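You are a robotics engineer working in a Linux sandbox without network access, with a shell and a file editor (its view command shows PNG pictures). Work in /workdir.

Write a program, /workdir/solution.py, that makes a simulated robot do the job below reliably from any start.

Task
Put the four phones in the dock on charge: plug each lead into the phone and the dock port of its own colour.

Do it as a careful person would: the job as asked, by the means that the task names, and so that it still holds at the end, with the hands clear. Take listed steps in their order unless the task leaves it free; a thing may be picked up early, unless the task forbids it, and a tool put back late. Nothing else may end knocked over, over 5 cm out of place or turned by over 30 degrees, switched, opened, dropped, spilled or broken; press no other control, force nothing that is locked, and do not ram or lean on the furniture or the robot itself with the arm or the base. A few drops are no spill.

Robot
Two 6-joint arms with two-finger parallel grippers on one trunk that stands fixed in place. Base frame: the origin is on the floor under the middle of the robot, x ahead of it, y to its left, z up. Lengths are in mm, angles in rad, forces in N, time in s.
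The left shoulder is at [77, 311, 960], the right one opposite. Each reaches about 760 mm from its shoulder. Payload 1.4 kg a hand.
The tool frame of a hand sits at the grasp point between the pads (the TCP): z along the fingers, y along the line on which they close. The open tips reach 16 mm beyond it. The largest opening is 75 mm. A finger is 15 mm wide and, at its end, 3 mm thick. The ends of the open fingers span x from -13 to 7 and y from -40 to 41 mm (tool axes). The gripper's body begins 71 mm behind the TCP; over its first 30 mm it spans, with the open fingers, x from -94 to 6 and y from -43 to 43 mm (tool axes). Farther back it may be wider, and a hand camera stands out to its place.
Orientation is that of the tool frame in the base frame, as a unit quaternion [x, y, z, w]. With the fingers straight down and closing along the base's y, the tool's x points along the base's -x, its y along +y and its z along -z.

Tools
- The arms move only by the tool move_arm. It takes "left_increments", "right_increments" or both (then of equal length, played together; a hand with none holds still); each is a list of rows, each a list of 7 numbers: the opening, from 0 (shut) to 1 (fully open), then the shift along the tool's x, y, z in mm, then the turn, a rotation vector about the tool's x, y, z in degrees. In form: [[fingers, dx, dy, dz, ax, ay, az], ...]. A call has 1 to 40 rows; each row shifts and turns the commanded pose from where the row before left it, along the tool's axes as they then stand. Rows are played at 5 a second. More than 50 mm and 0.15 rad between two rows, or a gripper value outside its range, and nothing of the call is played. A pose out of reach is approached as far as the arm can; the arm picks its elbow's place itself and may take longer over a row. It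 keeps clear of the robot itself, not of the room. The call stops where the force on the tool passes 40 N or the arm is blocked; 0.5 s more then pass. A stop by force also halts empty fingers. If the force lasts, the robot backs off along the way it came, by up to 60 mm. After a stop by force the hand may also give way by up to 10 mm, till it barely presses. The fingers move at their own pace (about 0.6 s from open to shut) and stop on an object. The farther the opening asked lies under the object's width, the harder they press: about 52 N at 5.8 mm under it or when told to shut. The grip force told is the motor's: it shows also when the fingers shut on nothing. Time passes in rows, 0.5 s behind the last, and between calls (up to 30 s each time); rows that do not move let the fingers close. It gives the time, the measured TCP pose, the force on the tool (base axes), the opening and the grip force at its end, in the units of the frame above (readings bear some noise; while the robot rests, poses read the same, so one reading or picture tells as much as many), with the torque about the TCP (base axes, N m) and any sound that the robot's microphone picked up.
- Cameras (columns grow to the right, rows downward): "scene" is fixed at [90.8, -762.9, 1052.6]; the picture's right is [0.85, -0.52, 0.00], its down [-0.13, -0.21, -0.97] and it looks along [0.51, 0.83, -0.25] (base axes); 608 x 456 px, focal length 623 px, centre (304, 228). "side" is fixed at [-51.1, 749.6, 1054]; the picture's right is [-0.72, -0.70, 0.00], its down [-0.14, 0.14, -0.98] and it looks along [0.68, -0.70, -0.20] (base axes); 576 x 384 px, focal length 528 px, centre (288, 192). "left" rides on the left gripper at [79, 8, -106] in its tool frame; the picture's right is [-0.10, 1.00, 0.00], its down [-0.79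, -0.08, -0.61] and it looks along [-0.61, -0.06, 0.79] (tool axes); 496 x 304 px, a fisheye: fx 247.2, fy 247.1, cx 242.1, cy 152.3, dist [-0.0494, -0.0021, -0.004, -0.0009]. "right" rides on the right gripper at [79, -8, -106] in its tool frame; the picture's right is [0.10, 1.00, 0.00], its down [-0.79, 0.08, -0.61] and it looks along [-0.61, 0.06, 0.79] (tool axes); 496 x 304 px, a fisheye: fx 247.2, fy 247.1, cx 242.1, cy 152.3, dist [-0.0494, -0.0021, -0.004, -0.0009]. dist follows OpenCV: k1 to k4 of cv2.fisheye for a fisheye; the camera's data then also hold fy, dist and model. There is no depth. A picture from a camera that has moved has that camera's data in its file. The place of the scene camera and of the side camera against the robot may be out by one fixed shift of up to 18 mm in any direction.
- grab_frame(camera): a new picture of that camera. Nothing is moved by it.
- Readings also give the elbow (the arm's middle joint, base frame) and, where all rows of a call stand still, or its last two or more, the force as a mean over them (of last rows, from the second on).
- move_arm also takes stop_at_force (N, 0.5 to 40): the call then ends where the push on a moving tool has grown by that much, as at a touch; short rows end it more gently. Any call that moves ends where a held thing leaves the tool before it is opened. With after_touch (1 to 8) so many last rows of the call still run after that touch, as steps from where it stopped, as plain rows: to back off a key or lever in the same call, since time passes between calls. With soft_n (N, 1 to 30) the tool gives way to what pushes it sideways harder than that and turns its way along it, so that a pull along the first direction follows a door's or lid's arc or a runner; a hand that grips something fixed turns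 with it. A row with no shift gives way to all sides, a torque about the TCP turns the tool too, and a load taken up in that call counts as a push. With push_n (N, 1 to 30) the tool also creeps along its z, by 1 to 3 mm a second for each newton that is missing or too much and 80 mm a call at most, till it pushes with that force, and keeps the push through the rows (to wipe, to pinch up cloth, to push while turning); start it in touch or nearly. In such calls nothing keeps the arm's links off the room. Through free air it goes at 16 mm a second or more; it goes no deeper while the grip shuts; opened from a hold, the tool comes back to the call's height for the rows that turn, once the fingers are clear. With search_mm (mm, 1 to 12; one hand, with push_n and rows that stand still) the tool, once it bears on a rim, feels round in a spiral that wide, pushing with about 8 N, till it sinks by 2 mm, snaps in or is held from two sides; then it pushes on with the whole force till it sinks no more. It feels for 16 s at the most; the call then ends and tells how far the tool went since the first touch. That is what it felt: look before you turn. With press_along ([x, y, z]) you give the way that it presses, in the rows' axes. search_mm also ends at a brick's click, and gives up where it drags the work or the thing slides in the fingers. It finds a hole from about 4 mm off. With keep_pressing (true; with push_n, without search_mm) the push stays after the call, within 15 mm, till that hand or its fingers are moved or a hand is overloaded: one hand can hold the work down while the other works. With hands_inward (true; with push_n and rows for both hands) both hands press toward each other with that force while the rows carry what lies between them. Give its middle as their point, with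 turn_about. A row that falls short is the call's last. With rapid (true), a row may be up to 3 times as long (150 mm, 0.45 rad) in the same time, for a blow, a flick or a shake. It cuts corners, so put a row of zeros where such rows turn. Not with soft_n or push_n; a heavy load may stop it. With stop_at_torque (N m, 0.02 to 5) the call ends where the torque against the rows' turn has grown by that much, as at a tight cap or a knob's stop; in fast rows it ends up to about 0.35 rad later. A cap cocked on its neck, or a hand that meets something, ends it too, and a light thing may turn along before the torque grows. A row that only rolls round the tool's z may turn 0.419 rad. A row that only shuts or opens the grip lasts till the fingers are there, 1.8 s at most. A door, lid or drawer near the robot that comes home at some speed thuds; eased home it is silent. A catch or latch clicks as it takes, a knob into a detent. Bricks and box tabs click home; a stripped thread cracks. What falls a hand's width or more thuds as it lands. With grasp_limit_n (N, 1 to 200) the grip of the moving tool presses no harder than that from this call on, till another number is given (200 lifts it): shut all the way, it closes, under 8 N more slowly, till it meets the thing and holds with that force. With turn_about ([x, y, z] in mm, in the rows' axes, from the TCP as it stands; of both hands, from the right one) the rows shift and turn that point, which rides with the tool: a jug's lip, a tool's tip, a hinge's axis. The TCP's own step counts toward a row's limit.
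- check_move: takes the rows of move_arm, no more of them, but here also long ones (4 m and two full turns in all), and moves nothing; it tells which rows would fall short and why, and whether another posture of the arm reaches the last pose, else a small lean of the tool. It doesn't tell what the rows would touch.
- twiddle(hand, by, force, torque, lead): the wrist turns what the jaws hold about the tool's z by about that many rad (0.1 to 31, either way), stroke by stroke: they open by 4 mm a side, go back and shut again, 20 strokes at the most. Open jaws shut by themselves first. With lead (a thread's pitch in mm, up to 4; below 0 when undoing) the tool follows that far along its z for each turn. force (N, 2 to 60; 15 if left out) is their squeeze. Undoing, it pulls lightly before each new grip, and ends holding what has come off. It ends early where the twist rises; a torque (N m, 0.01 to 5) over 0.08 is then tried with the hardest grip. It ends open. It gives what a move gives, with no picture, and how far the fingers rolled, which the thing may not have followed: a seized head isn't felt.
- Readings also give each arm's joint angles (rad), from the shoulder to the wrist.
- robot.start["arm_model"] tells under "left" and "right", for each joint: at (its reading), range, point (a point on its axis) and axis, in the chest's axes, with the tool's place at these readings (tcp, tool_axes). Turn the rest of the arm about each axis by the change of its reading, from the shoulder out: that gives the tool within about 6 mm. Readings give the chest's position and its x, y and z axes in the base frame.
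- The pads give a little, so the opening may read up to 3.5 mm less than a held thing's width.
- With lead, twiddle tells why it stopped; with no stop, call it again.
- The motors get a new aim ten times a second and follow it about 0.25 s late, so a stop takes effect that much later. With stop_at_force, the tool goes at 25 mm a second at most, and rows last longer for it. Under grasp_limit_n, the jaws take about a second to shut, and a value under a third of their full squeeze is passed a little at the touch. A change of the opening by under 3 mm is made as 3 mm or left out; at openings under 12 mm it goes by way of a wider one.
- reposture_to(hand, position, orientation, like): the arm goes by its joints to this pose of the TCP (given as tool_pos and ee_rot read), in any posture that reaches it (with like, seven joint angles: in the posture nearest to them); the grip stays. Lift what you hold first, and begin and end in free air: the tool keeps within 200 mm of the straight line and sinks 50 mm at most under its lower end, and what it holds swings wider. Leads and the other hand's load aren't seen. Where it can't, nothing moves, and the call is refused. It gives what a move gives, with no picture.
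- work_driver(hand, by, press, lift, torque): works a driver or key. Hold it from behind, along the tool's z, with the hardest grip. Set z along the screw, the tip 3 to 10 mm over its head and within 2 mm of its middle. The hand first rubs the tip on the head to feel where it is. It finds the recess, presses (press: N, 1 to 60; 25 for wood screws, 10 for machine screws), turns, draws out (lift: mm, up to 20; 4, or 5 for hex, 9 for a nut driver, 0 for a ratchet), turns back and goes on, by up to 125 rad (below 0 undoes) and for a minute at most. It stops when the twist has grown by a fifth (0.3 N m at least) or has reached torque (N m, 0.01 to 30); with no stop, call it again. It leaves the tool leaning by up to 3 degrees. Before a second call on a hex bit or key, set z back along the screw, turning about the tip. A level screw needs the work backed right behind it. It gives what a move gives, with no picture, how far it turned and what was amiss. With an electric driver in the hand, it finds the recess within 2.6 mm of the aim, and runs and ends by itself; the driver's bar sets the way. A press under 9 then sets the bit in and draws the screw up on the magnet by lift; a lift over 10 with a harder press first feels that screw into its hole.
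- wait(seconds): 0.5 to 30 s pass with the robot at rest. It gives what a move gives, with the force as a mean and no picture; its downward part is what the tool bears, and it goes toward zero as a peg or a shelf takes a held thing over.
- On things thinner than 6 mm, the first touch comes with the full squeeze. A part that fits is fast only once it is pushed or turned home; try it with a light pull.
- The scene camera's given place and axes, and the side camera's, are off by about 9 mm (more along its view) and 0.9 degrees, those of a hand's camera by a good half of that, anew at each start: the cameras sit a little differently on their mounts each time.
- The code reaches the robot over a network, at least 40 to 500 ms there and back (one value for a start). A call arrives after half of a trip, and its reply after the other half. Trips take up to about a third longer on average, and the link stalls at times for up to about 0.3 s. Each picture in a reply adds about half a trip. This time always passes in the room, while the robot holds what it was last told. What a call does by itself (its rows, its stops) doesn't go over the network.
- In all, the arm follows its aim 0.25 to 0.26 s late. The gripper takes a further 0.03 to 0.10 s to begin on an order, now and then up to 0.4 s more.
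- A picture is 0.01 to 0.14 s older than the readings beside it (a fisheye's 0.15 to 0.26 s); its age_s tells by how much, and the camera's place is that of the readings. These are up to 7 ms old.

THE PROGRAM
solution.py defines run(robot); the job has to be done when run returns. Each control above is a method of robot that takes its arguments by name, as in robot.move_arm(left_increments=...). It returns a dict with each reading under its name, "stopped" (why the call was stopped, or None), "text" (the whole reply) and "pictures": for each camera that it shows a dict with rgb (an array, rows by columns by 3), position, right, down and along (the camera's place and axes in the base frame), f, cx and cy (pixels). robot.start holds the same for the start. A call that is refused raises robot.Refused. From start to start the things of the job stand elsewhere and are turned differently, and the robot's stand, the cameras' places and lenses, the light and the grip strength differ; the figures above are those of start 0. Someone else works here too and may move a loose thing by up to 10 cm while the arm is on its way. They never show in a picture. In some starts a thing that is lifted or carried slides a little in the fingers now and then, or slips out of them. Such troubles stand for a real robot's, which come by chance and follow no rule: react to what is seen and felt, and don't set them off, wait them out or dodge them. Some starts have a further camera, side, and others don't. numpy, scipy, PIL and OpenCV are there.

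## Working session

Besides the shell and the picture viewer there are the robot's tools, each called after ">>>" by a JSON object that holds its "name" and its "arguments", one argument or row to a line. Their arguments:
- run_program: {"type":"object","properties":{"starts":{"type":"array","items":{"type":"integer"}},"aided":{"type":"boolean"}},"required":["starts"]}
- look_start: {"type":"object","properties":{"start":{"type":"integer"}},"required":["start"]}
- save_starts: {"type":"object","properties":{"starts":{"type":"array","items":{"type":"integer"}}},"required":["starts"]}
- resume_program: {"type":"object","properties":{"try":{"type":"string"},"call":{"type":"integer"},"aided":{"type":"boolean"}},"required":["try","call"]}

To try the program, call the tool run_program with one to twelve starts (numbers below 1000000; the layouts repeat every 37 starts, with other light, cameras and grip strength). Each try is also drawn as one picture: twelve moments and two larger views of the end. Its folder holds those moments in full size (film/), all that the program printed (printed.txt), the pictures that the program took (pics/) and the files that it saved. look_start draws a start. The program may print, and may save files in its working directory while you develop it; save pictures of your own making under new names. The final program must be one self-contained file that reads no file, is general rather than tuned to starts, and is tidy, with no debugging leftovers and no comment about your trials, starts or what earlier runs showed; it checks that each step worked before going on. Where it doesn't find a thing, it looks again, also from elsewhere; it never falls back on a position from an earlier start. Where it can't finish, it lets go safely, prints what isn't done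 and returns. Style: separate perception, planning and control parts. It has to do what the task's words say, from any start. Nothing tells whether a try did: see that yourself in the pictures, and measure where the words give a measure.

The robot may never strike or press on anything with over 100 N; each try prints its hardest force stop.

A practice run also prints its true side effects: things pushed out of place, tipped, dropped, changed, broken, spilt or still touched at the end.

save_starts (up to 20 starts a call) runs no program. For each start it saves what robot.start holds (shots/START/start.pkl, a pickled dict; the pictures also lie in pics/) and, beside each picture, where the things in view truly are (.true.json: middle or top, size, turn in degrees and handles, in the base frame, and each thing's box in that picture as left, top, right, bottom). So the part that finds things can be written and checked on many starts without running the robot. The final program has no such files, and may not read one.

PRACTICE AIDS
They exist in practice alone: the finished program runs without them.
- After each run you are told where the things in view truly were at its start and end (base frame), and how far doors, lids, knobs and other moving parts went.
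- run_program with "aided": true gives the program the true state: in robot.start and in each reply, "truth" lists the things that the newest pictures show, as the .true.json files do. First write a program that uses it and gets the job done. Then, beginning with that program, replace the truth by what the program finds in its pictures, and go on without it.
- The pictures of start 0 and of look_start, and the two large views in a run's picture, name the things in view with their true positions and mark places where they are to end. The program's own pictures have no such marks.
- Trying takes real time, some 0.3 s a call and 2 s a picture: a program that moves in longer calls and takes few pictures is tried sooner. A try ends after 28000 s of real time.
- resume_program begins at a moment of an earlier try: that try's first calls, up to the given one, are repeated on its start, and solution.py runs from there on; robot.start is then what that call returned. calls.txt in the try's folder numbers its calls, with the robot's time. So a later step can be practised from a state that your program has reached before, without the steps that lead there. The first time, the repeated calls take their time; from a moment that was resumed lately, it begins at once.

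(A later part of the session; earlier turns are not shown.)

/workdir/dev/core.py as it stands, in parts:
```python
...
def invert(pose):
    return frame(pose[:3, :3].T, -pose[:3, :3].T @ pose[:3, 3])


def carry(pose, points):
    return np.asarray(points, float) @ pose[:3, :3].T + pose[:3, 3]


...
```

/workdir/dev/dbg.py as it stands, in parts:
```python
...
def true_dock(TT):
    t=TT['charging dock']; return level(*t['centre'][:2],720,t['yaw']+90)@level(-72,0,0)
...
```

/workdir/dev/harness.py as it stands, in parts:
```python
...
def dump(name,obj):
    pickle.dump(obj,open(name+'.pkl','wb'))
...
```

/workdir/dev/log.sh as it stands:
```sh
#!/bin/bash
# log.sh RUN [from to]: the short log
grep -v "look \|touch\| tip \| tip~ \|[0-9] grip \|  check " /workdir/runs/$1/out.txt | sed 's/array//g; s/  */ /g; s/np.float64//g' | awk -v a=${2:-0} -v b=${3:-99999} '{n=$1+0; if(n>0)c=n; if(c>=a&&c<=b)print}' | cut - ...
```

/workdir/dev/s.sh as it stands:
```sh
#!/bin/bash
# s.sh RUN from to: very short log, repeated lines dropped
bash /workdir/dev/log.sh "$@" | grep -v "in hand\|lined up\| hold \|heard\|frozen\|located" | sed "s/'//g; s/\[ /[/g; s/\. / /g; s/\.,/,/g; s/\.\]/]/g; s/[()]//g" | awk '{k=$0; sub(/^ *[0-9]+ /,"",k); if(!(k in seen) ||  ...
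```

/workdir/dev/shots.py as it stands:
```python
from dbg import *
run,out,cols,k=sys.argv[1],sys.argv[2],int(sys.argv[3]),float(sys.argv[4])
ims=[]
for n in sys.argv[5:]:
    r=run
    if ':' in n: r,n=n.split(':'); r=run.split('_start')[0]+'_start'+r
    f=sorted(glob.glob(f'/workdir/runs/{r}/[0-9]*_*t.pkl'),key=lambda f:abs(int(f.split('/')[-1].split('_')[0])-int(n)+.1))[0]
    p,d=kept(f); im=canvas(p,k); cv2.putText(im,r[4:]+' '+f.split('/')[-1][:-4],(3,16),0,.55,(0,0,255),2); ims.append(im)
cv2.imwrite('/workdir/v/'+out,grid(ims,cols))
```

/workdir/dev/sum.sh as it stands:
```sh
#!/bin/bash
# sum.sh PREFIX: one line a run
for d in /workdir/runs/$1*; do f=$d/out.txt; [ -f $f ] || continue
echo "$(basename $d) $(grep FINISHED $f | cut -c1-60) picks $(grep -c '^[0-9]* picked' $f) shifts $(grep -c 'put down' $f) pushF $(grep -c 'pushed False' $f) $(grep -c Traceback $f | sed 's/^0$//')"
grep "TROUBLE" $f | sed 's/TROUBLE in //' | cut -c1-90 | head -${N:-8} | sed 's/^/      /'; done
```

>>> {"name": "run_program", "arguments": {
  "starts": [2,8,11,16,31,33,34,35,29,14,15,24],
  "aided": true
}}

```text
start 2: the program ran to its end; ended at 746 s after 607 calls; force stops 0; side effects: none; picture: runs/033_start2/film.png
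truly, at the start (base frame, mm): yellow lead middle [398.0, 293.0, 722.0]; wide yellow plug middle [489.0, 299.0, 725.0], turned -99.0 degrees; slim yellow plug middle [476.0, 253.0, 724.0], turned -103.0 degrees; purple lead middle [513.0, 277.0, 722.0]; wide purple plug middle [598.0, 259.0, 724.0], turned -115.0 degrees; slim purple plug middle [582.0, 221.0, 724.0], turned -116.0 degrees; green lead middle [400.0, -300.0, 722.0]; wide green plug middle [486.0, -284.0, 724.0], turned -93.0 degrees; slim green plug middle [484.0, -326.0, 724.0], turned -93.0 degrees; orange lead middle [514.0, -338.0, 722.0]; wide orange plug middle [595.0, -315.0, 724.0], turned -127.0 degrees; slim orange plug middle [570.0, -348.0, 724.0], turned -127.0 degrees; ultraviolet curing lamp plug middle [690.0, 508.0, 805.0], turned 0.0 degrees
truly, at the end (base frame, mm): yellow lead middle [349.0, 79.0, 728.0]; wide yellow plug middle [415.0, 125.0, 742.0], turned -84.0 degrees; slim yellow plug middle [410.0, 132.0, 724.0], turned -36.0 degrees; purple lead middle [348.0, 43.0, 742.0]; wide purple plug middle [423.0, 44.0, 742.0], turned -84.0 degrees; slim purple plug middle [427.0, 4.0, 771.0], turned -84.0 degrees; green lead middle [359.0, -110.0, 746.0]; wide green plug middle [440.0, -120.0, 742.0], turned -85.0 degrees; slim green plug middle [436.0, -79.0, 771.0], turned -84.0 degrees; orange lead middle [389.0, -213.0, 780.0]; wide orange plug middle [448.0, -201.0, 742.0], turned -84.0 degrees; slim orange plug middle [444.0, -160.0, 771.0], turned -84.0 degrees; yellow phone middle [501.0, 93.0, 771.0], turned -84.0 degrees; orange phone middle [526.0, -152.0, 771.0], turned -84.0 degrees; microfibre cloth middle [696.0, -377.0, 723.0], its own corners [[765.0, -444.0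, 723.0], [761.0, -314.0, 725.0], [631.0, -313.0, 723.0], [635.0, -442.0, 723.0]], 100% lying open; curing lamp key middle [695.0, 240.0, 784.0], slid to -0.0 (shut 0.0, open 2.0)
truly, parts that move: curing lamp key slides from 0 (shut) to 2 (open) mm: -0 at the start, -0 to -0 on the way, -0 at the end
Not done: the slim plug of the yellow lead is not in its port.

start 8: the program ran to its end; ended at 787 s after 623 calls; force stops 0; side effects: none; picture: runs/033_start8/film.png
truly, at the start (base frame, mm): yellow lead middle [390.0, 366.0, 722.0]; wide yellow plug middle [469.0, 406.0, 724.0], turned -77.0 degrees; slim yellow plug middle [479.0, 365.0, 724.0], turned -78.0 degrees; purple lead middle [465.0, 314.0, 722.0]; wide purple plug middle [553.0, 307.0, 724.0], turned -108.0 degrees; slim purple plug middle [540.0, 267.0, 724.0], turned -108.0 degrees; green lead middle [542.0, -241.0, 726.0]; wide green plug middle [614.0, -191.0, 724.0], turned -70.0 degrees; slim green plug middle [629.0, -231.0, 724.0], turned -70.0 degrees; orange lead middle [462.0, -240.0, 722.0]; wide orange plug middle [546.0, -264.0, 724.0], turned -119.0 degrees; slim orange plug middle [526.0, -301.0, 724.0], turned -119.0 degrees; orange phone middle [471.0, -101.0, 771.0], turned -95.0 degrees; green phone middle [479.0, -19.0, 771.0], turned -95.0 degrees; charging dock middle [486.0, 22.0, 748.0], turned -95.0 degrees; purple phone middle [486.0, 63.0, 771.0], turned -95.0 degrees
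truly, at the end (base frame, mm): yellow lead middle [330.0, 180.0, 743.0]; wide yellow plug middle [416.0, 193.0, 742.0], turned -95.0 degrees; slim yellow plug middle [412.0, 152.0, 771.0], turned -95.0 degrees; purple lead middle [324.0, 102.0, 742.0]; wide purple plug middle [408.0, 111.0, 742.0], turned -95.0 degrees; slim purple plug middle [405.0, 71.0, 771.0], turned -95.0 degrees; green lead middle [316.0, -44.0, 751.0]; wide green plug middle [393.0, -52.0, 742.0], turned -96.0 degrees; slim green plug middle [397.0, -12.0, 771.0], turned -95.0 degrees; orange lead middle [309.0, -121.0, 746.0]; wide orange plug middle [386.0, -134.0, 742.0], turned -95.0 degrees; slim orange plug middle [390.0, -93.0, 771.0], turned -95.0 degrees; curing lamp key middle [645.0, 290.0, 784.0], slid to -0.0 (shut 0.0, open 2.0); orange phone middle [472.0, -101.0, 771.0], turned -95.0 degrees; ultraviolet curing lamp middle [645.0, 330.0, 752.0], turned -90.0 degrees; yellow phone middle [494.0, 144.0, 771.0], turned -95.0 degrees
truly, parts that move: curing lamp key slides from 0 (shut) to 2 (open) mm: -0 at the start, -0 to -0 on the way, -0 at the end; new phone battery pull tab turns from -9 (shut) to 180 (open) degrees: -9 at the start, -9 to -9 on the way, -9 at the end

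start 11: the program ran to its end; ended at 848 s after 585 calls; force stops 0; side effects: none; picture: runs/033_start11/film.png
truly, at the start (base frame, mm): yellow lead middle [355.0, 371.0, 722.0]; wide yellow plug middle [443.0, 375.0, 724.0], turned -101.0 degrees; slim yellow plug middle [435.0, 333.0, 724.0], turned -101.0 degrees; purple lead middle [360.0, 288.0, 722.0]; wide purple plug middle [448.0, 296.0, 724.0], turned -99.0 degrees; slim purple plug middle [442.0, 255.0, 724.0], turned -99.0 degrees; green lead middle [376.0, -296.0, 723.0]; wide green plug middle [442.0, -233.0, 724.0], turned -60.0 degrees; slim green plug middle [452.0, -264.0, 725.0], turned -48.0 degrees; orange lead middle [442.0, -337.0, 724.0]; wide orange plug middle [530.0, -329.0, 724.0], turned -98.0 degrees; slim orange plug middle [523.0, -371.0, 724.0], turned -99.0 degrees; yellow phone middle [470.0, 127.0, 771.0], turned -82.0 degrees; purple phone middle [482.0, 45.0, 771.0], turned -82.0 degrees; orange phone middle [505.0, -117.0, 771.0], turned -82.0 degrees; green phone middle [494.0, -36.0, 771.0], turned -82.0 degrees
truly, at the end (base frame, mm): yellow lead middle [303.0, 124.0, 742.0]; wide yellow plug middle [383.0, 156.0, 742.0], turned -82.0 degrees; slim yellow plug middle [389.0, 116.0, 771.0], turned -82.0 degrees; purple lead middle [315.0, 44.0, 742.0]; wide purple plug middle [395.0, 74.0, 742.0], turned -82.0 degrees; slim purple plug middle [401.0, 34.0, 771.0], turned -82.0 degrees; green lead middle [342.0, -93.0, 742.0]; wide green plug middle [419.0, -88.0, 742.0], turned -82.0 degrees; slim green plug middle [413.0, -49.0, 771.0], turned -81.0 degrees; orange lead middle [349.0, -146.0, 747.0]; wide orange plug middle [430.0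, -169.0, 742.0], turned -83.0 degrees; slim orange plug middle [425.0, -128.0, 771.0], turned -82.0 degrees; orange phone middle [506.0, -117.0, 771.0], turned -82.0 degrees; yellow phone middle [470.0, 127.0, 771.0], turned -82.0 degrees; microfibre cloth middle [646.0, -327.0, 723.0], its own corners [[715.0, -394.0, 723.0], [711.0, -264.0, 725.0], [581.0, -263.0, 723.0], [585.0, -392.0, 723.0]], 100% lying open; curing lamp key middle [645.0, 290.0, 784.0], slid to -0.0 (shut 0.0, open 2.0)
truly, parts that move: curing lamp key slides from 0 (shut) to 2 (open) mm: -0 at the start, -0 to -0 on the way, -0 at the end

start 16: the program ran to its end; ended at 802 s after 640 calls; force stops 0; side effects: none; picture: runs/033_start16/film.png
truly, at the start (base frame, mm): yellow lead middle [498.0, 530.0, 722.0]; wide yellow plug middle [581.0, 499.0, 724.0], turned -124.0 degrees; slim yellow plug middle [557.0, 464.0, 724.0], turned -124.0 degrees; purple lead middle [457.0, 334.0, 722.0]; wide purple plug middle [531.0, 382.0, 724.0], turned -71.0 degrees; slim purple plug middle [545.0, 342.0, 724.0], turned -71.0 degrees; green lead middle [435.0, -121.0, 722.0]; wide green plug middle [523.0, -116.0, 724.0], turned -100.0 degrees; slim green plug middle [516.0, -157.0, 724.0], turned -100.0 degrees; orange lead middle [607.0, -166.0, 722.0]; wide orange plug middle [664.0, -99.0, 724.0], turned -54.0 degrees; slim orange plug middle [689.0, -133.0, 724.0], turned -54.0 degrees; red phone middle [715.0, -500.0, 724.0], turned 98.0 degrees; teal phone middle [715.0, -390.0, 724.0], turned 86.0 degrees; yellow phone middle [497.0, 237.0, 771.0], turned -87.0 degrees
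truly, at the end (base frame, mm): yellow lead middle [330.0, 251.0, 743.0]; wide yellow plug middle [413.0, 274.0, 742.0], turned -87.0 degrees; slim yellow plug middle [415.0, 234.0, 771.0], turned -87.0 degrees; purple lead middle [334.0, 166.0, 743.0]; wide purple plug middle [417.0, 192.0, 742.0], turned -87.0 degrees; slim purple plug middle [419.0, 152.0, 771.0], turned -87.0 degrees; green lead middle [343.0, 49.0, 745.0]; wide green plug middle [423.0, 30.0, 742.0], turned -93.0 degrees; slim green plug middle [423.0, 70.0, 771.0], turned -87.0 degrees; orange lead middle [350.0, -51.0, 745.0]; wide orange plug middle [429.0, -54.0, 742.0], turned -88.0 degrees; slim orange plug middle [427.0, -14.0, 771.0], turned -87.0 degrees; orange phone middle [509.0, -10.0, 771.0], turned -87.0 degrees; yellow phone middle [498.0, 237.0, 771.0], turned -87.0 degrees; curing lamp key middle [695.0, 390.0, 784.0], slid to -0.0 (shut 0.0, open 2.0); ultraviolet curing lamp middle [695.0, 430.0, 752.0], turned -90.0 degrees
truly, parts that move: curing lamp key slides from 0 (shut) to 2 (open) mm: -0 at the start, -0 to -0 on the way, -0 at the end; new phone battery pull tab turns from -9 (shut) to 180 (open) degrees: -9 at the start, -9 to -9 on the way, -9 at the end

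start 31: the program ran to its end; ended at 757 s after 601 calls; force stops 0; side effects: none; picture: runs/033_start31/film.png
truly, at the start (base frame, mm): yellow lead middle [530.0, 440.0, 722.0]; wide yellow plug middle [594.0, 498.0, 724.0], turned -64.0 degrees; slim yellow plug middle [617.0, 463.0, 724.0], turned -61.0 degrees; purple lead middle [510.0, 407.0, 724.0]; wide purple plug middle [599.0, 414.0, 725.0], turned -99.0 degrees; slim purple plug middle [591.0, 373.0, 724.0], turned -99.0 degrees; green lead middle [471.0, -125.0, 722.0]; wide green plug middle [558.0, -111.0, 724.0], turned -95.0 degrees; slim green plug middle [555.0, -153.0, 724.0], turned -95.0 degrees; orange lead middle [503.0, -205.0, 722.0]; wide orange plug middle [591.0, -210.0, 724.0], turned -107.0 degrees; slim orange plug middle [579.0, -250.0, 724.0], turned -107.0 degrees; yellow phone middle [551.0, 242.0, 771.0], turned -88.0 degrees; purple phone middle [554.0, 160.0, 771.0], turned -88.0 degrees; green phone middle [556.0, 79.0, 771.0], turned -88.0 degrees; charging dock middle [558.0, 120.0, 748.0], turned -88.0 degrees
truly, at the end (base frame, mm): yellow lead middle [385.0, 259.0, 743.0]; wide yellow plug middle [468.0, 281.0, 742.0], turned -88.0 degrees; slim yellow plug middle [469.0, 241.0, 771.0], turned -88.0 degrees; purple lead middle [388.0, 180.0, 740.0]; wide purple plug middle [471.0, 199.0, 742.0], turned -88.0 degrees; slim purple plug middle [472.0, 159.0, 771.0], turned -88.0 degrees; green lead middle [395.0, 53.0, 746.0]; wide green plug middle [475.0, 35.0, 742.0], turned -89.0 degrees; slim green plug middle [475.0, 76.0, 771.0], turned -88.0 degrees; orange lead middle [397.0, -32.0, 747.0]; wide orange plug middle [478.0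, -46.0, 742.0], turned -89.0 degrees; slim orange plug middle [477.0, -6.0, 771.0], turned -88.0 degrees; yellow phone middle [552.0, 243.0, 771.0], turned -88.0 degrees; orange phone middle [559.0, -3.0, 771.0], turned -88.0 degrees; curing lamp key middle [695.0, 390.0, 784.0], slid to -0.0 (shut 0.0, open 2.0); ultraviolet curing lamp middle [695.0, 430.0, 752.0], turned -90.0 degrees
truly, parts that move: curing lamp key slides from 0 (shut) to 2 (open) mm: -0 at the start, -0 to -0 on the way, -0 at the end

start 33: the program ran to its end; ended at 811 s after 599 calls; force stops 0; side effects: none; picture: runs/033_start33/film.png
truly, at the start (base frame, mm): yellow lead middle [552.0, 363.0, 722.0]; wide yellow plug middle [640.0, 365.0, 724.0], turned -102.0 degrees; slim yellow plug middle [631.0, 324.0, 724.0], turned -102.0 degrees; purple lead middle [489.0, 247.0, 722.0]; wide purple plug middle [572.0, 276.0, 724.0], turned -85.0 degrees; slim purple plug middle [576.0, 234.0, 724.0], turned -85.0 degrees; green lead middle [633.0, -230.0, 722.0]; wide green plug middle [717.0, -203.0, 724.0], turned -86.0 degrees; slim green plug middle [720.0, -245.0, 724.0], turned -86.0 degrees; orange lead middle [475.0, -300.0, 722.0]; wide orange plug middle [562.0, -312.0, 724.0], turned -112.0 degrees; slim orange plug middle [547.0, -351.0, 724.0], turned -112.0 degrees; orange phone middle [576.0, -115.0, 771.0], turned -88.0 degrees; green phone middle [574.0, -33.0, 771.0], turned -88.0 degrees; charging dock middle [576.0, 8.0, 748.0], turned -88.0 degrees; purple phone middle [571.0, 49.0, 771.0], turned -88.0 degrees
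truly, at the end (base frame, mm): yellow lead middle [402.0, 150.0, 742.0]; wide yellow plug middle [486.0, 170.0, 742.0], turned -88.0 degrees; slim yellow plug middle [486.0, 130.0, 771.0], turned -89.0 degrees; purple lead middle [405.0, 64.0, 743.0]; wide purple plug middle [489.0, 88.0, 742.0], turned -88.0 degrees; slim purple plug middle [489.0, 48.0, 771.0], turned -89.0 degrees; green lead middle [414.0, -65.0, 746.0]; wide green plug middle [494.0, -76.0, 742.0], turned -89.0 degrees; slim green plug middle [493.0, -35.0, 771.0], turned -88.0 degrees; orange lead middle [416.0, -145.0, 746.0]; wide orange plug middle [496.0, -158.0, 742.0], turned -88.0 degrees; slim orange plug middle [495.0, -118.0, 771.0], turned -88.0 degrees; orange phone middle [577.0, -115.0, 771.0], turned -88.0 degrees; yellow phone middle [568.0, 132.0, 771.0], turned -89.0 degrees; curing lamp key middle [745.0, 290.0, 784.0], slid to -0.0 (shut 0.0, open 2.0); ultraviolet curing lamp middle [745.0, 330.0, 752.0], turned -90.0 degrees
truly, parts that move: curing lamp key slides from 0 (shut) to 2 (open) mm: -0 at the start, -0 to -0 on the way, -0 at the end

start 34: the program ran to its end; ended at 777 s after 575 calls; force stops 1, the hardest at 40 N; side effects: none; picture: runs/033_start34/film.png
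truly, at the start (base frame, mm): yellow lead middle [542.0, 348.0, 722.0]; wide yellow plug middle [617.0, 395.0, 724.0], turned -72.0 degrees; slim yellow plug middle [630.0, 355.0, 724.0], turned -72.0 degrees; purple lead middle [468.0, 263.0, 722.0]; wide purple plug middle [554.0, 282.0, 724.0], turned -91.0 degrees; slim purple plug middle [553.0, 240.0, 724.0], turned -91.0 degrees; green lead middle [542.0, -240.0, 722.0]; wide green plug middle [629.0, -228.0, 724.0], turned -96.0 degrees; slim green plug middle [625.0, -270.0, 724.0], turned -96.0 degrees; orange lead middle [503.0, -335.0, 722.0]; wide orange plug middle [589.0, -355.0, 724.0], turned -117.0 degrees; slim orange plug middle [571.0, -392.0, 724.0], turned -117.0 degrees; ultraviolet curing lamp plug middle [740.0, 558.0, 805.0], turned 0.0 degrees
truly, at the end (base frame, mm): yellow lead middle [446.0, 175.0, 742.0]; wide yellow plug middle [531.0, 180.0, 742.0], turned -99.0 degrees; slim yellow plug middle [525.0, 141.0, 771.0], turned -98.0 degrees; purple lead middle [432.0, 89.0, 743.0]; wide purple plug middle [519.0, 99.0, 742.0], turned -99.0 degrees; slim purple plug middle [511.0, 58.0, 771.0], turned -98.0 degrees; green lead middle [418.0, -37.0, 746.0]; wide green plug middle [495.0, -63.0, 742.0], turned -99.0 degrees; slim green plug middle [501.0, -23.0, 771.0], turned -98.0 degrees; orange lead middle [405.0, -121.0, 746.0]; wide orange plug middle [482.0, -144.0, 742.0], turned -100.0 degrees; slim orange plug middle [488.0, -104.0, 771.0], turned -99.0 degrees; curing lamp key middle [745.0, 290.0, 784.0], slid to -0.0 (shut 0.0, open 2.0); ultraviolet curing lamp middle [745.0, 330.0, 752.0], turned -90.0 degrees; orange phone middle [570.0, -117.0, 771.0], turned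 -99.0 degrees; yellow phone middle [607.0, 128.0, 771.0], turned -99.0 degrees
truly, parts that move: curing lamp key slides from 0 (shut) to 2 (open) mm: -0 at the start, -0 to -0 on the way, -0 at the end

start 35: the program ran to its end; ended at 763 s after 611 calls; force stops 0; side effects: none; picture: runs/033_start35/film.png
truly, at the start (base frame, mm): yellow lead middle [400.0, 427.0, 722.0]; wide yellow plug middle [469.0, 483.0, 724.0], turned -65.0 degrees; slim yellow plug middle [487.0, 445.0, 724.0], turned -65.0 degrees; purple lead middle [383.0, 357.0, 722.0]; wide purple plug middle [469.0, 379.0, 724.0], turned -89.0 degrees; slim purple plug middle [469.0, 337.0, 724.0], turned -89.0 degrees; green lead middle [413.0, -140.0, 722.0]; wide green plug middle [496.0, -109.0, 724.0], turned -83.0 degrees; slim green plug middle [501.0, -150.0, 724.0], turned -83.0 degrees; orange lead middle [359.0, -198.0, 722.0]; wide orange plug middle [447.0, -196.0, 724.0], turned -103.0 degrees; slim orange plug middle [438.0, -237.0, 724.0], turned -103.0 degrees; orange phone middle [450.0, -17.0, 771.0], turned -93.0 degrees; green phone middle [455.0, 65.0, 771.0], turned -93.0 degrees; charging dock middle [460.0, 106.0, 748.0], turned -93.0 degrees; purple phone middle [459.0, 147.0, 771.0], turned -93.0 degrees
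truly, at the end (base frame, mm): yellow lead middle [300.0, 260.0, 742.0]; wide yellow plug middle [385.0, 275.0, 742.0], turned -94.0 degrees; slim yellow plug middle [382.0, 234.0, 771.0], turned -93.0 degrees; purple lead middle [295.0, 175.0, 743.0]; wide purple plug middle [380.0, 193.0, 742.0], turned -93.0 degrees; slim purple plug middle [378.0, 152.0, 771.0], turned -93.0 degrees; green lead middle [292.0, 50.0, 745.0]; wide green plug middle [371.0, 29.0, 742.0], turned -94.0 degrees; slim green plug middle [373.0, 68.0, 771.0], turned -92.0 degrees; orange lead middle [287.0, -33.0, 746.0]; wide orange plug middle [366.0, -53.0, 742.0], turned -93.0 degrees; slim orange plug middle [369.0, -12.0, 771.0], turned -93.0 degrees; yellow phone middle [465.0, 229.0, 771.0], turned -93.0 degrees; orange phone middle [451.0, -16.0, 771.0], turned -93.0 degrees; curing lamp key middle [645.0, 390.0, 784.0], slid to -0.0 (shut 0.0, open 2.0); ultraviolet curing lamp middle [645.0, 430.0, 752.0], turned -90.0 degrees
truly, parts that move: curing lamp key slides from 0 (shut) to 2 (open) mm: -0 at the start, -0 to -0 on the way, -0 at the end

start 29: the program ran to its end; ended at 999 s after 812 calls; force stops 0; side effects: none; picture: runs/033_start29/film.png
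truly, at the start (base frame, mm): yellow lead middle [379.0, 390.0, 722.0]; wide yellow plug middle [466.0, 406.0, 724.0], turned -94.0 degrees; slim yellow plug middle [463.0, 364.0, 724.0], turned -94.0 degrees; purple lead middle [432.0, 286.0, 722.0]; wide purple plug middle [516.0, 313.0, 724.0], turned -86.0 degrees; slim purple plug middle [519.0, 271.0, 724.0], turned -86.0 degrees; green lead middle [351.0, -195.0, 722.0]; wide green plug middle [436.0, -171.0, 724.0], turned -88.0 degrees; slim green plug middle [438.0, -213.0, 724.0], turned -88.0 degrees; orange lead middle [309.0, -321.0, 722.0]; wide orange plug middle [389.0, -286.0, 724.0], turned -80.0 degrees; slim orange plug middle [397.0, -327.0, 724.0], turned -80.0 degrees; orange phone middle [410.0, -70.0, 771.0], turned -93.0 degrees; green phone middle [414.0, 11.0, 771.0], turned -93.0 degrees; purple phone middle [418.0, 93.0, 771.0], turned -93.0 degrees; charging dock middle [419.0, 52.0, 748.0], turned -93.0 degrees
truly, at the end (base frame, mm): yellow lead middle [278.0, 200.0, 742.0]; wide yellow plug middle [362.0, 217.0, 742.0], turned -92.0 degrees; slim yellow plug middle [361.0, 176.0, 771.0], turned -92.0 degrees; purple lead middle [275.0, 118.0, 742.0]; wide purple plug middle [359.0, 136.0, 742.0], turned -92.0 degrees; slim purple plug middle [359.0, 94.0, 771.0], turned -91.0 degrees; green lead middle [276.0, -6.0, 746.0]; wide green plug middle [355.0, -29.0, 742.0], turned -92.0 degrees; slim green plug middle [357.0, 13.0, 771.0], turned -92.0 degrees; orange lead middle [274.0, -88.0, 746.0]; wide orange plug middle [353.0, -111.0, 742.0], turned -92.0 degrees; slim orange plug middle [354.0, -69.0, 771.0], turned -92.0 degrees; yellow phone middle [443.0, 174.0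, 771.0], turned -92.0 degrees; orange phone middle [436.0, -71.0, 771.0], turned -92.0 degrees; curing lamp key middle [595.0, 340.0, 784.0], slid to -0.0 (shut 0.0, open 2.0); ultraviolet curing lamp middle [595.0, 380.0, 752.0], turned -90.0 degrees
truly, parts that move: curing lamp key slides from 0 (shut) to 2 (open) mm: -0 at the start, -0 to -0 on the way, -0 at the end
Setback: the dock is not where it was.
Setback: the dock is not where it was.
Setback: the dock is not where it was.
Setback: the dock is not where it was.
Setback: the dock is not where it was.
Setback: the dock is not where it was.
Setback: the dock is not where it was.
Setback: the dock is not where it was.
Setback: the dock is not where it was.

start 14: the program ran to its end; ended at 1002 s after 777 calls; force stops 0; side effects: none; picture: runs/033_start14/film.png
truly, at the start (base frame, mm): yellow lead middle [356.0, 498.0, 722.0]; wide yellow plug middle [418.0, 560.0, 724.0], turned -59.0 degrees; slim yellow plug middle [440.0, 524.0, 724.0], turned -59.0 degrees; purple lead middle [415.0, 446.0, 722.0]; wide purple plug middle [499.0, 473.0, 724.0], turned -86.0 degrees; slim purple plug middle [502.0, 431.0, 724.0], turned -86.0 degrees; green lead middle [463.0, -69.0, 722.0]; wide green plug middle [545.0, -31.0, 724.0], turned -86.0 degrees; slim green plug middle [548.0, -73.0, 724.0], turned -86.0 degrees; orange lead middle [350.0, -202.0, 722.0]; wide orange plug middle [418.0, -146.0, 724.0], turned -64.0 degrees; slim orange plug middle [437.0, -183.0, 724.0], turned -64.0 degrees; yellow phone middle [427.0, 268.0, 771.0], turned -91.0 degrees; purple phone middle [425.0, 186.0, 771.0], turned -91.0 degrees; orange phone middle [420.0, 22.0, 771.0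], turned -91.0 degrees; green phone middle [422.0, 104.0, 771.0], turned -91.0 degrees
truly, at the end (base frame, mm): yellow lead middle [291.0, 304.0, 742.0]; wide yellow plug middle [377.0, 317.0, 742.0], turned -95.0 degrees; slim yellow plug middle [373.0, 275.0, 771.0], turned -95.0 degrees; purple lead middle [284.0, 222.0, 743.0]; wide purple plug middle [370.0, 235.0, 742.0], turned -95.0 degrees; slim purple plug middle [366.0, 194.0, 771.0], turned -95.0 degrees; green lead middle [277.0, 94.0, 751.0]; wide green plug middle [356.0, 71.0, 742.0], turned -95.0 degrees; slim green plug middle [359.0, 111.0, 771.0], turned -95.0 degrees; orange lead middle [271.0, 14.0, 746.0]; wide orange plug middle [349.0, -11.0, 742.0], turned -95.0 degrees; slim orange plug middle [352.0, 30.0, 771.0], turned -95.0 degrees; curing lamp key middle [595.0, 440.0, 784.0], slid to -0.0 (shut 0.0, open 2.0); ultraviolet curing lamp middle [595.0, 480.0, 752.0], turned -90.0 degrees; orange phone middle [434.0, 24.0, 771.0], turned -95.0 degrees; yellow phone middle [455.0, 268.0, 771.0], turned -95.0 degrees
truly, parts that move: curing lamp key slides from 0 (shut) to 2 (open) mm: -0 at the start, -0 to -0 on the way, -0 at the end
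Setback: the right arm was held up.

start 15: the program ran to its end; ended at 2010 s after 2155 calls; force stops 1, the hardest at 40 N; side effects: cloth was pushed out of place; picture: runs/033_start15/film.png
truly, at the start (base frame, mm): yellow lead middle [374.0, 391.0, 722.0]; wide yellow plug middle [443.0, 445.0, 724.0], turned -66.0 degrees; slim yellow plug middle [461.0, 407.0, 724.0], turned -66.0 degrees; purple lead middle [339.0, 300.0, 722.0]; wide purple plug middle [419.0, 336.0, 724.0], turned -80.0 degrees; slim purple plug middle [427.0, 295.0, 724.0], turned -80.0 degrees; green lead middle [479.0, -146.0, 722.0]; wide green plug middle [567.0, -138.0, 724.0], turned -99.0 degrees; slim green plug middle [561.0, -180.0, 724.0], turned -99.0 degrees; orange lead middle [358.0, -246.0, 722.0]; wide orange plug middle [443.0, -269.0, 724.0], turned -119.0 degrees; slim orange plug middle [422.0, -306.0, 724.0], turned -119.0 degrees; yellow phone middle [414.0, 170.0, 771.0], turned -90.0 degrees; purple phone middle [414.0, 88.0, 771.0], turned -90.0 degrees; orange phone middle [414.0, -75.0, 772.0], turned -90.0 degrees; green phone middle [414.0, 6.0, 772.0], turned -90.0 degrees
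truly, at the end (base frame, mm): yellow lead middle [299.0, 116.0, 742.0]; wide yellow plug middle [384.0, 126.0, 742.0], turned -96.0 degrees; slim yellow plug middle [381.0, 87.0, 771.0], turned -96.0 degrees; purple lead middle [291.0, 32.0, 740.0]; wide purple plug middle [376.0, 44.0, 742.0], turned -96.0 degrees; slim purple plug middle [372.0, 5.0, 771.0], turned -96.0 degrees; green lead middle [432.0, -220.0, 723.0]; wide green plug middle [508.0, -313.0, 730.0], turned -165.0 degrees; slim green plug middle [350.0, -169.0, 730.0], turned 123.0 degrees; orange lead middle [318.0, -156.0, 744.0]; wide orange plug middle [352.0, -201.0, 743.0], turned -96.0 degrees; slim orange plug middle [353.0, -159.0, 772.0], turned -96.0 degrees; microfibre cloth middle [499.0, -356.0, 729.0], its own corners [[573.0, -395.0, 727.0], [537.0, -312.0, 762.0], [451.0, -292.0, 723.0], [448.0, -418.0, 723.0]], 78% lying open; curing lamp key middle [595.0, 340.0, 784.0], slid to -0.0 (shut 0.0, open 2.0); orange phone middle [435.0, -168.0, 772.0], turned -96.0 degrees; yellow phone middle [462.0, 78.0, 771.0], turned -96.0 degrees
truly, parts that move: curing lamp key slides from 0 (shut) to 2 (open) mm: -0 at the start, -0 to -0 on the way, -0 at the end; new phone battery pull tab turns from -9 (shut) to 180 (open) degrees: -9 at the start, -9 to -9 on the way, -9 at the end
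Setback: the left arm was held up.
Setback: the right arm was held up.
Setback: the grip closed to 8.0 mm on the wide plug.
Setback: the grip closed to 8.0 mm on the wide plug.
Setback: the right arm was held up.
Setback: the right arm was held up.
Setback: the right arm was held up.
Setback: the grip closed to 13.7 mm on the slim plug.
Setback: the grip closed to 16.9 mm on the wide plug.
Setback: the cord is not where it was.
Setback: the cord is not where it was.
Setback: the cord is not where it was.
Setback: the cord is not where it was.
Setback: the cord is not where it was.
Not done: the wide plug of the green lead is not in its port.
Not done: the slim plug of the green lead is not in its port.

start 24: the program ran to its end; ended at 741 s after 599 calls; force stops 0; side effects: none; picture: runs/033_start24/film.png
truly, at the start (base frame, mm): yellow lead middle [361.0, 465.0, 722.0]; wide yellow plug middle [443.0, 497.0, 724.0], turned -82.0 degrees; slim yellow plug middle [449.0, 455.0, 724.0], turned -82.0 degrees; purple lead middle [457.0, 410.0, 722.0]; wide purple plug middle [540.0, 440.0, 724.0], turned -84.0 degrees; slim purple plug middle [545.0, 398.0, 724.0], turned -84.0 degrees; green lead middle [551.0, -51.0, 722.0]; wide green plug middle [639.0, -39.0, 724.0], turned -96.0 degrees; slim green plug middle [635.0, -81.0, 724.0], turned -96.0 degrees; orange lead middle [389.0, -133.0, 722.0]; wide orange plug middle [471.0, -164.0, 724.0], turned -125.0 degrees; slim orange plug middle [447.0, -199.0, 724.0], turned -125.0 degrees; orange phone middle [467.0, 47.0, 771.0], turned -94.0 degrees; green phone middle [473.0, 129.0, 771.0], turned -94.0 degrees; charging dock middle [479.0, 170.0, 748.0], turned -94.0 degrees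; purple phone middle [478.0, 211.0, 771.0], turned -94.0 degrees
truly, at the end (base frame, mm): yellow lead middle [320.0, 321.0, 743.0]; wide yellow plug middle [405.0, 339.0, 742.0], turned -94.0 degrees; slim yellow plug middle [402.0, 297.0, 771.0], turned -93.0 degrees; purple lead middle [314.0, 243.0, 743.0]; wide purple plug middle [399.0, 258.0, 742.0], turned -94.0 degrees; slim purple plug middle [397.0, 217.0, 771.0], turned -94.0 degrees; green lead middle [312.0, 105.0, 744.0]; wide green plug middle [388.0, 94.0, 742.0], turned -94.0 degrees; slim green plug middle [391.0, 134.0, 771.0], turned -94.0 degrees; orange lead middle [304.0, 32.0, 745.0]; wide orange plug middle [383.0, 12.0, 742.0], turned -94.0 degrees; slim orange plug middle [386.0, 52.0, 771.0], turned -94.0 degrees; orange phone middle [468.0, 46.0, 771.0], turned -94.0 degrees; yellow phone middle [484.0, 292.0, 771.0], turned -93.0 degrees; curing lamp key middle [645.0, 440.0, 784.0], slid to -0.0 (shut 0.0, open 2.0); ultraviolet curing lamp middle [645.0, 480.0, 752.0], turned -90.0 degrees
truly, parts that move: curing lamp key slides from 0 (shut) to 2 (open) mm: -0 at the start, -0 to -0 on the way, -0 at the end; new phone battery pull tab turns from -9 (shut) to 180 (open) degrees: -9 at the start, -9 to -9 on the way, -9 at the end
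```

```bash
cd /workdir/dev; N=3 bash sum.sh 033; bash s.sh 033_start2 40 330; bash s.sh 033_start2 540 610 | head -20
```

```text
033_start11 FINISHED 8 calls 585 clock 847.8 picks 8 shifts 0 pushF 0 
033_start14 FINISHED 8 calls 777 clock 1001.6 picks 10 shifts 2 pushF 0 
033_start15 FINISHED 6 calls 2155 clock 2010.1 picks 17 shifts 9 pushF 0 
      86 push_dock_back the left arm was held up
      517 put_down the right arm was held up
      592 close_on the grip closed to 8.0 mm on the wide plug
033_start16 FINISHED 8 calls 640 clock 802.0 picks 9 shifts 1 pushF 0 
033_start2 FINISHED 7 calls 607 clock 745.8 picks 7 shifts 0 pushF 0 
033_start24 FINISHED 8 calls 599 clock 740.8 picks 9 shifts 1 pushF 0 
033_start29 FINISHED 8 calls 812 clock 999.0 picks 9 shifts 1 pushF 0 
      489 sight_dock the dock is not where it was
      500 sight_dock the dock is not where it was
      511 sight_dock the dock is not where it was
033_start31 FINISHED 8 calls 601 clock 756.5 picks 9 shifts 1 pushF 0 
033_start33 FINISHED 8 calls 599 clock 810.7 picks 8 shifts 1 pushF 0 
033_start34 FINISHED 8 calls 575 clock 776.5 picks 8 shifts 0 pushF 0 
033_start35 FINISHED 8 calls 611 clock 762.6 picks 9 shifts 1 pushF 0 
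033_start8 FINISHED 8 calls 623 clock 787.4 picks 8 shifts 2 pushF 0 
50 room 0
== connect 1 t 32
 53 plugs purple [slim, [173, 235, 4, -29], 0.72, 353, wide, [193, 272, 4, -30], 0.89, 361]
 56 plugs purple [slim, [174, 235, 2, -32], 0.69, 181, wide, [194, 273, 2, -30], 0.8, 182]
66 picked slim w 11.8 [1.8 -0.9 -0.2] 0.82, 0.82
 67 carry [[173, 234, 22], [173, 250, 22], [-51, 250, 22], [-51, 41, 22], [-21, 41, 22], [-21, 41, 33]]
 101 pushed True [-4.2 2.6 1.7] [-13, 42, 51], -1, 90
113 seated slim purple -0.3 1.0, 1.0 {wide: [24, 258, 4], 45, 90, slim: [-13, 42, 51], -1, 90}
 116 plugs purple [wide, [31, 269, 5, 46], 0.98, 328]
 119 plugs purple [wide, [33, 269, 4, 45], 0.91, 186]
127 picked wide w 14.8 [0.7 -1 0 ] 0.94, 0.94
 128 carry [[32, 268, 22], [32, 268, 22], [-53, 250, 22], [-53, 123, 22], [-23, 123, 22], [-23, 123, 22]]
 160 pushed True [0.2 -0.3 1.2] [-14, 82, 22], 0, 91
172 seated wide purple 0.4 1.0, 1.0 {wide: [-14, 82, 22], 0, 90, slim: [-14, 42, 51], 0, 91}
== connect 0 t 164
 175 plugs yellow [slim, [-10, 180, 4, 69], 0.61, 297, wide, [-32, 192, 4, 61], 0.5, 291]
 175 plan grip slim fussy None
 176 plan shift slim fussy None
 179 plan pull slim fussy None
 179 plan grip slim None
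 180 plan shift slim None
 183 plan pull slim None
 186 plugs yellow [slim, [-7, 184, 2, 59], 0.68, 190, wide, [-30, 196, 3, 53], 0.91, 186]
193 picked wide w 14.8 [-0.9 -1.2 0.4] 0.8, 0.8
 194 carry [[-32, 194, 22], [-23, 205, 22], [-23, 205, 22]]
 223 pushed True [-1.3 -0.8 6.5] [-13, 165, 22], 0, 90
235 seated wide yellow -0.1 1.0, 1.0 {wide: [-13, 165, 22], 0, 90, slim: [-18, 171, 4], 48, 90}
 238 plugs yellow []
== connect 2 t 249
 270 plugs green [slim, [30, -255, 4, -15], 0.44, 266]
 273 plugs green []
 279 plugs green [wide, [30, -252, 3, -9], 0.62, 302, slim, [23, -295, 3, -9], 0.81, 321]
 282 plugs green [slim, [22, -296, 4, -17], 0.45, 168, wide, [31, -253, 3, -9], 0.84, 167]
290 picked wide w 14.8 [-0.1 -1 -0 ] 0.83, 0.83
 291 carry [[29, -252, 22], [29, -252, 22], [-53, -250, 22], [-53, -123, 22], [-23, -123, 22], [-23, -123, 22]]
 317 pushed True [-3.5 0.5 7.8] [-14, -82, 22], 0, 89
329 seated wide green 0.1 1.0, 1.0 {wide: [-14, -82, 22], 0, 90, slim: [-32, -250, 4], -46, 90}
541 seated slim green -0.4 0.94, 0.95 {wide: [-14, -82, 22], -1, 90, slim: [-14, -41, 51], 0, 91}
544 seated wide green -0.2 0.95, 0.95 {wide: [-14, -82, 22], -1, 90, slim: [-14, -41, 51], 0, 91}
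547 seated slim orange 0.1 0.94, 0.94 {wide: [-15, -164, 22], 0, 90, slim: [-14, -123, 51], 0, 90}
550 seated wide orange -0.3 1.0, 1.0 {wide: [-15, -164, 22], 0, 90, slim: [-14, -123, 51], 0, 90}
== connect 0 t 517
 555 plugs yellow []
585 seated wide yellow 0.3 1.0, 1.0 {wide: [-13, 164, 22], 0, 91, slim: [-18, 171, 4], 48, 90}
588 seated slim purple 0.7 1.0, 1.0 {wide: [-14, 82, 22], 0, 90, slim: [-14, 42, 51], 0, 91}
591 seated wide purple 0.3 1.0, 1.0 {wide: [-14, 82, 22], 0, 90, slim: [-14, 42, 51], 0, 91}
596 seated slim green -0.2 1.0, 1.0 {wide: [-14, -82, 22], -1, 90, slim: [-14, -41, 51], 0, 91}
599 seated wide green -0.1 1.0, 1.0 {wide: [-14, -82, 22], -1, 90, slim: [-14, -41, 51], 0, 91}
602 seated slim orange -0.6 0.95, 0.95 {wide: [-15, -164, 22], 0, 90, slim: [-14, -123, 51], 0, 90}
605 seated wide orange -0.3 0.96, 0.96 {wide: [-15, -164, 22], 0, 90, slim: [-14, -123, 51], 0, 90}
FINISHED 7 calls 607 clock 745.8
time 564.8621101379395
```

```bash
cd /workdir/dev; python3 shots.py 033_start2 a.png 3 0.9 53 56 113 116 175 186
```

```text
(no output)
```

View /workdir/v/a.png

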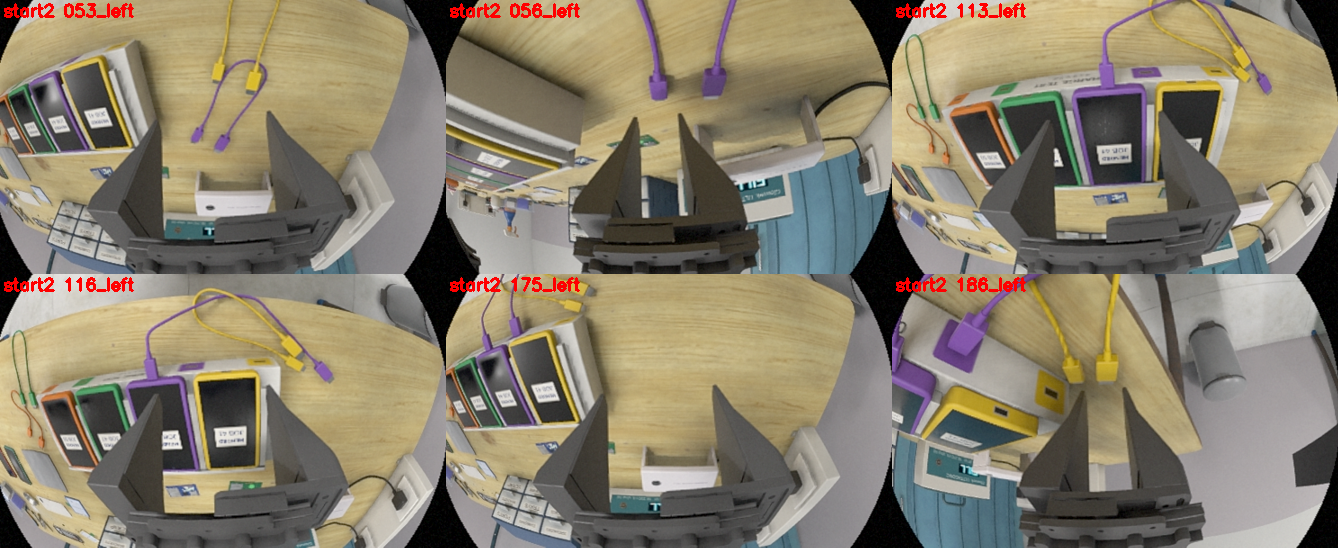

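```bash
cd /workdir/dev; cat > r2.py <<'E'
from dbg import *
import re,os
T=pickle.load(open('truths.pkl','rb')); D=pickle.load(open('docks.pkl','rb'))
runs={}
for r in sorted(glob.glob('../runs/0[23][0-9]_start*')):
    if int(os.path.basename(r)[:3])>=25 and os.path.exists(r+'/out.txt') and 'FINISHED' in open(r+'/out.txt').read(): runs[int(r.split('start')[1])]=r
for k in sorted(runs):
    r=runs[k]
    fs=sorted(glob.glob(r+'/[0-9]*_*t.pkl'),key=lambda f:int(os.path.basename(f).split('_')[0]))
    for f in fs:
        d=pickle.load(open(f,'rb'))
        if 'charging dock' in d['truth']: D[k]=true_dock(d['truth']); break
    txt=open(r+'/out.txt').read()
    for inner,outer,sg in (('purple','yellow',1),('green','orange',-1)):
        def P(c): return [carry(invert(D[k]),T[k][f'{n} {c} plug']['centre'])[:2]*(1,sg) for n in (('slim','wide') if sg>0 else ('wide','slim'))]+[carry(invert(D[k]),T[k][f'{c} lead']['centre'])[:2]*(1,sg)]
        try: I,O=P(inner),P(outer)
        except KeyError: print(k,'?'); continue
        first=[l for l in txt.split('\n') if f'plugs {outer} [(' in l][:1]
        got=re.findall(r"\('(\w+)', array\(\[([^\]]*)\]",first[0]) if first else []
        moved=0
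        for n,v in got:
            v=np.array([float(x) for x in v.split(',')]); i=(n=='wide')==(sg>0)
            moved=max(moved,np.linalg.norm(v[:2]*(1,sg)-O[int(i)]))
        bendO=O[2]+(O[2]-(O[0]+O[1])/2)*.6; bendI=I[2]+(I[2]-(I[0]+I[1])/2)*.6
        if moved>22 or min(O[0][1],bendO[1]-20)<290: print(f'{k:2d} {outer:6s} inner',*[p.round().astype(int) for p in I[:2]+[bendI]],' outer',*[p.round().astype(int) for p in O[:2]+[bendO]],' moved',round(moved))
pickle.dump(D,open('docks.pkl','wb'))
E
python3 r2.py
```

```text
 1 orange inner [ 96 234] [ 78 272] [-35 191]  outer [ 28 359] [  1 392] [-90 288]  moved 29
 2 yellow inner [164 242] [184 278] [ 57 332]  outer [ 62 285] [ 79 329] [-61 348]  moved 177
 2 orange inner [ 16 250] [  9 292] [-122  249]  outer [121 293] [ 92 323] [ -4 307]  moved 16
 3 yellow inner [114 216] [109 257] [-25 221]  outer [ 45 310] [ 34 350] [-93 295]  moved 18
 4 yellow inner [119 250] [111 292] [-17 236]  outer [ 32 286] [  5 319] [-89 217]  moved 66
 5 yellow inner [142 213] [143 255] [  6 233]  outer [-11 332] [-32 368] [-141  281]  moved 13
 5 orange inner [208 204] [218 244] [ 79 250]  outer [136 231] [137 273] [ -1 256]  moved 10
 6 orange inner [ 37 233] [ 35 275] [-101  247]  outer [136 223] [147 263] [ 30 317]  moved 14
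 7 orange inner [251 206] [249 248] [113 218]  outer [  6 326] [ 23 364] [-111  400]  moved 34
 8 orange inner [218 201] [237 240] [105 279]  outer [157 280] [140 318] [ 24 242]  moved 42
11 orange inner [-10 229] [ -4 261] [-130  304]  outer [ 64 336] [ 51 377] [-73 317]  moved 182
13 yellow inner [ 58 224] [ 56 266] [-79 238]  outer [ 89 349] [ 61 381] [-30 278]  moved 19
13 orange inner [ 23 237] [ 25 279] [-112  263]  outer [215 185] [228 226] [ 92 248]  moved 7
14 yellow inner [142 287] [138 329] [  4 296]  outer [ 78 379] [ 56 415] [-48 325]  moved 32
15 yellow inner [ 82 248] [ 74 289] [-56 244]  outer [116 360] [ 98 398] [-18 323]  moved 34
15 orange inner [222 185] [216 227] [ 83 185]  outer [ 98 316] [ 77 353] [-32 268]  moved 34
16 orange inner [ 77 231] [ 68 271] [-61 219]  outer [219 221] [242 256] [115 313]  moved 12
18 orange inner [ 99 218] [101 260] [-38 248]  outer [-16 314] [-34 351] [-150  275]  moved 18
19 orange inner [137 219] [152 259] [ 16 284]  outer [ 61 332] [ 47 372] [-75 304]  moved 17
20 yellow inner [150 272] [158 314] [ 18 300]  outer [ 64 302] [ 40 337] [-61 241]  moved 70
20 orange inner [  2 217] [  4 258] [-134  244]  outer [252 203] [260 245] [120 246]  moved 8
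22 yellow inner [143 237] [122 274] [ 12 190]  outer [ 71 348] [ 65 389] [-68 348]  moved 38
22 orange inner [ 85 220] [ 77 261] [-53 214]  outer [146 341] [161 381] [ 25 407]  moved 43
23 orange inner [230 215] [241 256] [103 267]  outer [102 339] [ 87 378] [-34 310]  moved 24
24 yellow inner [122 232] [114 274] [-17 229]  outer [ 22 282] [ 13 324] [-117  276]  moved 17
24 orange inner [246 197] [245 240] [107 214]  outer [ 87 334] [ 66 370] [-41 282]  moved 18
25 orange inner [ 31 234] [ 29 276] [-108  248]  outer [-33 320] [-50 358] [-164  278]  moved 12
26 yellow inner [ 26 232] [ 26 275] [-112  263]  outer [ 26 345] [  0 376] [-100  284]  moved 161
27 yellow inner [121 246] [115 287] [-18 246]  outer [-34 282] [-26 323] [-164  327]  moved 12
28 orange inner [ 68 236] [ 74 277] [-65 276]  outer [ 88 338] [ 93 379] [-46 377]  moved 23
31 yellow inner [114 252] [123 292] [-17 298]  outer [143 341] [121 377] [  9 298]  moved 14
31 orange inner [ 64 231] [ 59 273] [-75 236]  outer [ 93 331] [ 80 371] [-43 306]  moved 14
33 orange inner [206 216] [207 258] [ 69 242]  outer [ 47 319] [ 30 358] [-87 284]  moved 15
34 yellow inner [ -1 225] [ -7 267] [-140  228]  outer [ 57 351] [ 38 388] [-75 307]  moved 16
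35 yellow inner [ 69 231] [ 67 273] [-70 243]  outer [ 81 340] [ 61 377] [-50 293]  moved 16
35 orange inner [119 213] [126 254] [-13 257]  outer [ 75 302] [ 68 344] [-64 300]  moved 16
36 yellow inner [170 213] [164 255] [ 31 219]  outer [ 89 301] [ 70 338] [-42 255]  moved 16
36 orange inner [218 228] [211 268] [ 79 224]  outer [152 229] [147 271] [ 14 234]  moved 211
```

```bash
cd /workdir/dev; bash s.sh 033_start15 0 640 | grep -v "seated\|plugs purple\|plugs yellow\|carry" | head -60; ls ../runs/033_start15 | grep -E "^(4[0-9][0-9]|5[0-9][0-9])_" | tr '\n' ' '
```

```text
74 room 30
 !! 86 stopped in row 20 left hand: the force on the tool passed its limit at 40 N the readings are from after the stop; the commanded pose is now the measured one []
86 TROUBLE in push_dock_back the left arm was held up
-- recover
159 room 20
== connect 1 t 95
175 picked slim w 11.8 [0.6 -1 0 ] 0.76, 0.76
 248 pushed True [-1.5 0.7 4.5] [-13, 41, 51], 0, 90
282 picked wide w 14.8 [-1.1 -1.2 0.6] 0.94, 0.94
 313 pushed True [-3.5 0 8.1] [-13, 82, 22], -1, 90
== connect 0 t 218
344 picked slim w 11.8 [0.3 -1 -0.1] 0.79, 0.79
 387 pushed True [-3.4 2 6 ] [-13, 124, 51], 0, 90
415 picked wide w 14.6 [0.7 -1.1 0.3] 0.89, 0.89
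 462 pushed True [0.7 0 2.8] [-12, 164, 22], 0, 91
== connect 2 t 342
 479 plugs green [wide, [227, -210, 4, -21], 0.83, 385, slim, [193, -244, 4, -3], 0.84, 357]
 479 plan grip wide fussy None
 482 plan shift wide fussy [206 -202 2 -24 -18 9] 25.0 [221 -247 2 -24 -18 9]
 484 plugs green [slim, [192, -245, 2, -10], 0.66, 160, wide, [225, -210, 3, -22], 0.68, 173]
508 picked wide w 15.2 [-0.3 -1 0.1] 0.68, 0.74
 !! 517 None [right hand out of reach, approached as far as the arm can: row 6 row 6: the arm is stretched; short by 4.0 mm and 0.0 rad]
517 TROUBLE in put_down the right arm was held up
 529 plugs green [wide, [213, -235, 4, -29], 0.7, 378, slim, [182, -243, 3, -2], 0.77, 357]
 532 plan shift wide fussy [193 -225 0 -29 -18 -0] 25.0 [193 -255 0 -29 -18 0]
 534 plugs green [slim, [196, -249, 2, -10], 0.62, 165, wide, [229, -241, 2, -31], 0.66, 184]
 537 plan shift wide fussy [210 -229 2 -34 -18 9] 25.0 [210 -259 2 -34 -18 9]
 539 plugs green [slim, [197, -250, 2, -10], 0.55, 156, wide, [230, -242, 2, -31], 0.67, 176]
548 picked wide w 14.8 [1.1 -1 -0.1] 0.69, 0.69
559 put down [209.6 -259.4 2.4 -33.7 -17.8 9.5]
 564 plugs green [slim, [177, -261, 4, -15], 0.68, 347]
 567 plugs green [slim, [179, -263, 3, -18], 0.81, 302]
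 570 plugs green [slim, [180, -263, 4, -17], 0.79, 312, wide, [211, -249, 5, -50], 0.72, 333]
 570 plan grip wide None
 573 plan shift wide [197 -232 2 -53 -18 9] 25.0 [197 -292 2 -53 -18 9]
 575 plugs green [slim, [187, -265, 2, -23], 0.69, 168, wide, [219, -258, 4, -46], 0.46, 180]
592 TROUBLE in close_on the grip closed to 8.0 mm on the wide plug
 604 plugs green [slim, [179, -263, 4, -16], 0.78, 351]
 607 plugs green [wide, [214, -249, 4, -28], 0.45, 322, slim, [179, -264, 3, -18], 0.86, 302]
 610 plugs green [slim, [184, -265, 3, -25], 0.55, 157]
402_left.pkl 406_left.pkl 414_left.pkl 434_right.pkl 438_left.pkl 441_left.pkl 445_left.pkl 454_left.pkl 456_left.pkl 458_left.pkl 460_left.pkl 474_left.pkl 479_right.pkl 484_right.pkl 491_right.pkl 499_right.pkl 507_right.pkl 524_left.pkl 529_right.pkl 534_right.pkl 539_right.pkl 547_right.pkl 564_right.pkl 567_right.pkl 570_right.pkl 575_right.pkl 583_right.pkl 590_right.pkl 599_left.pkl 
```

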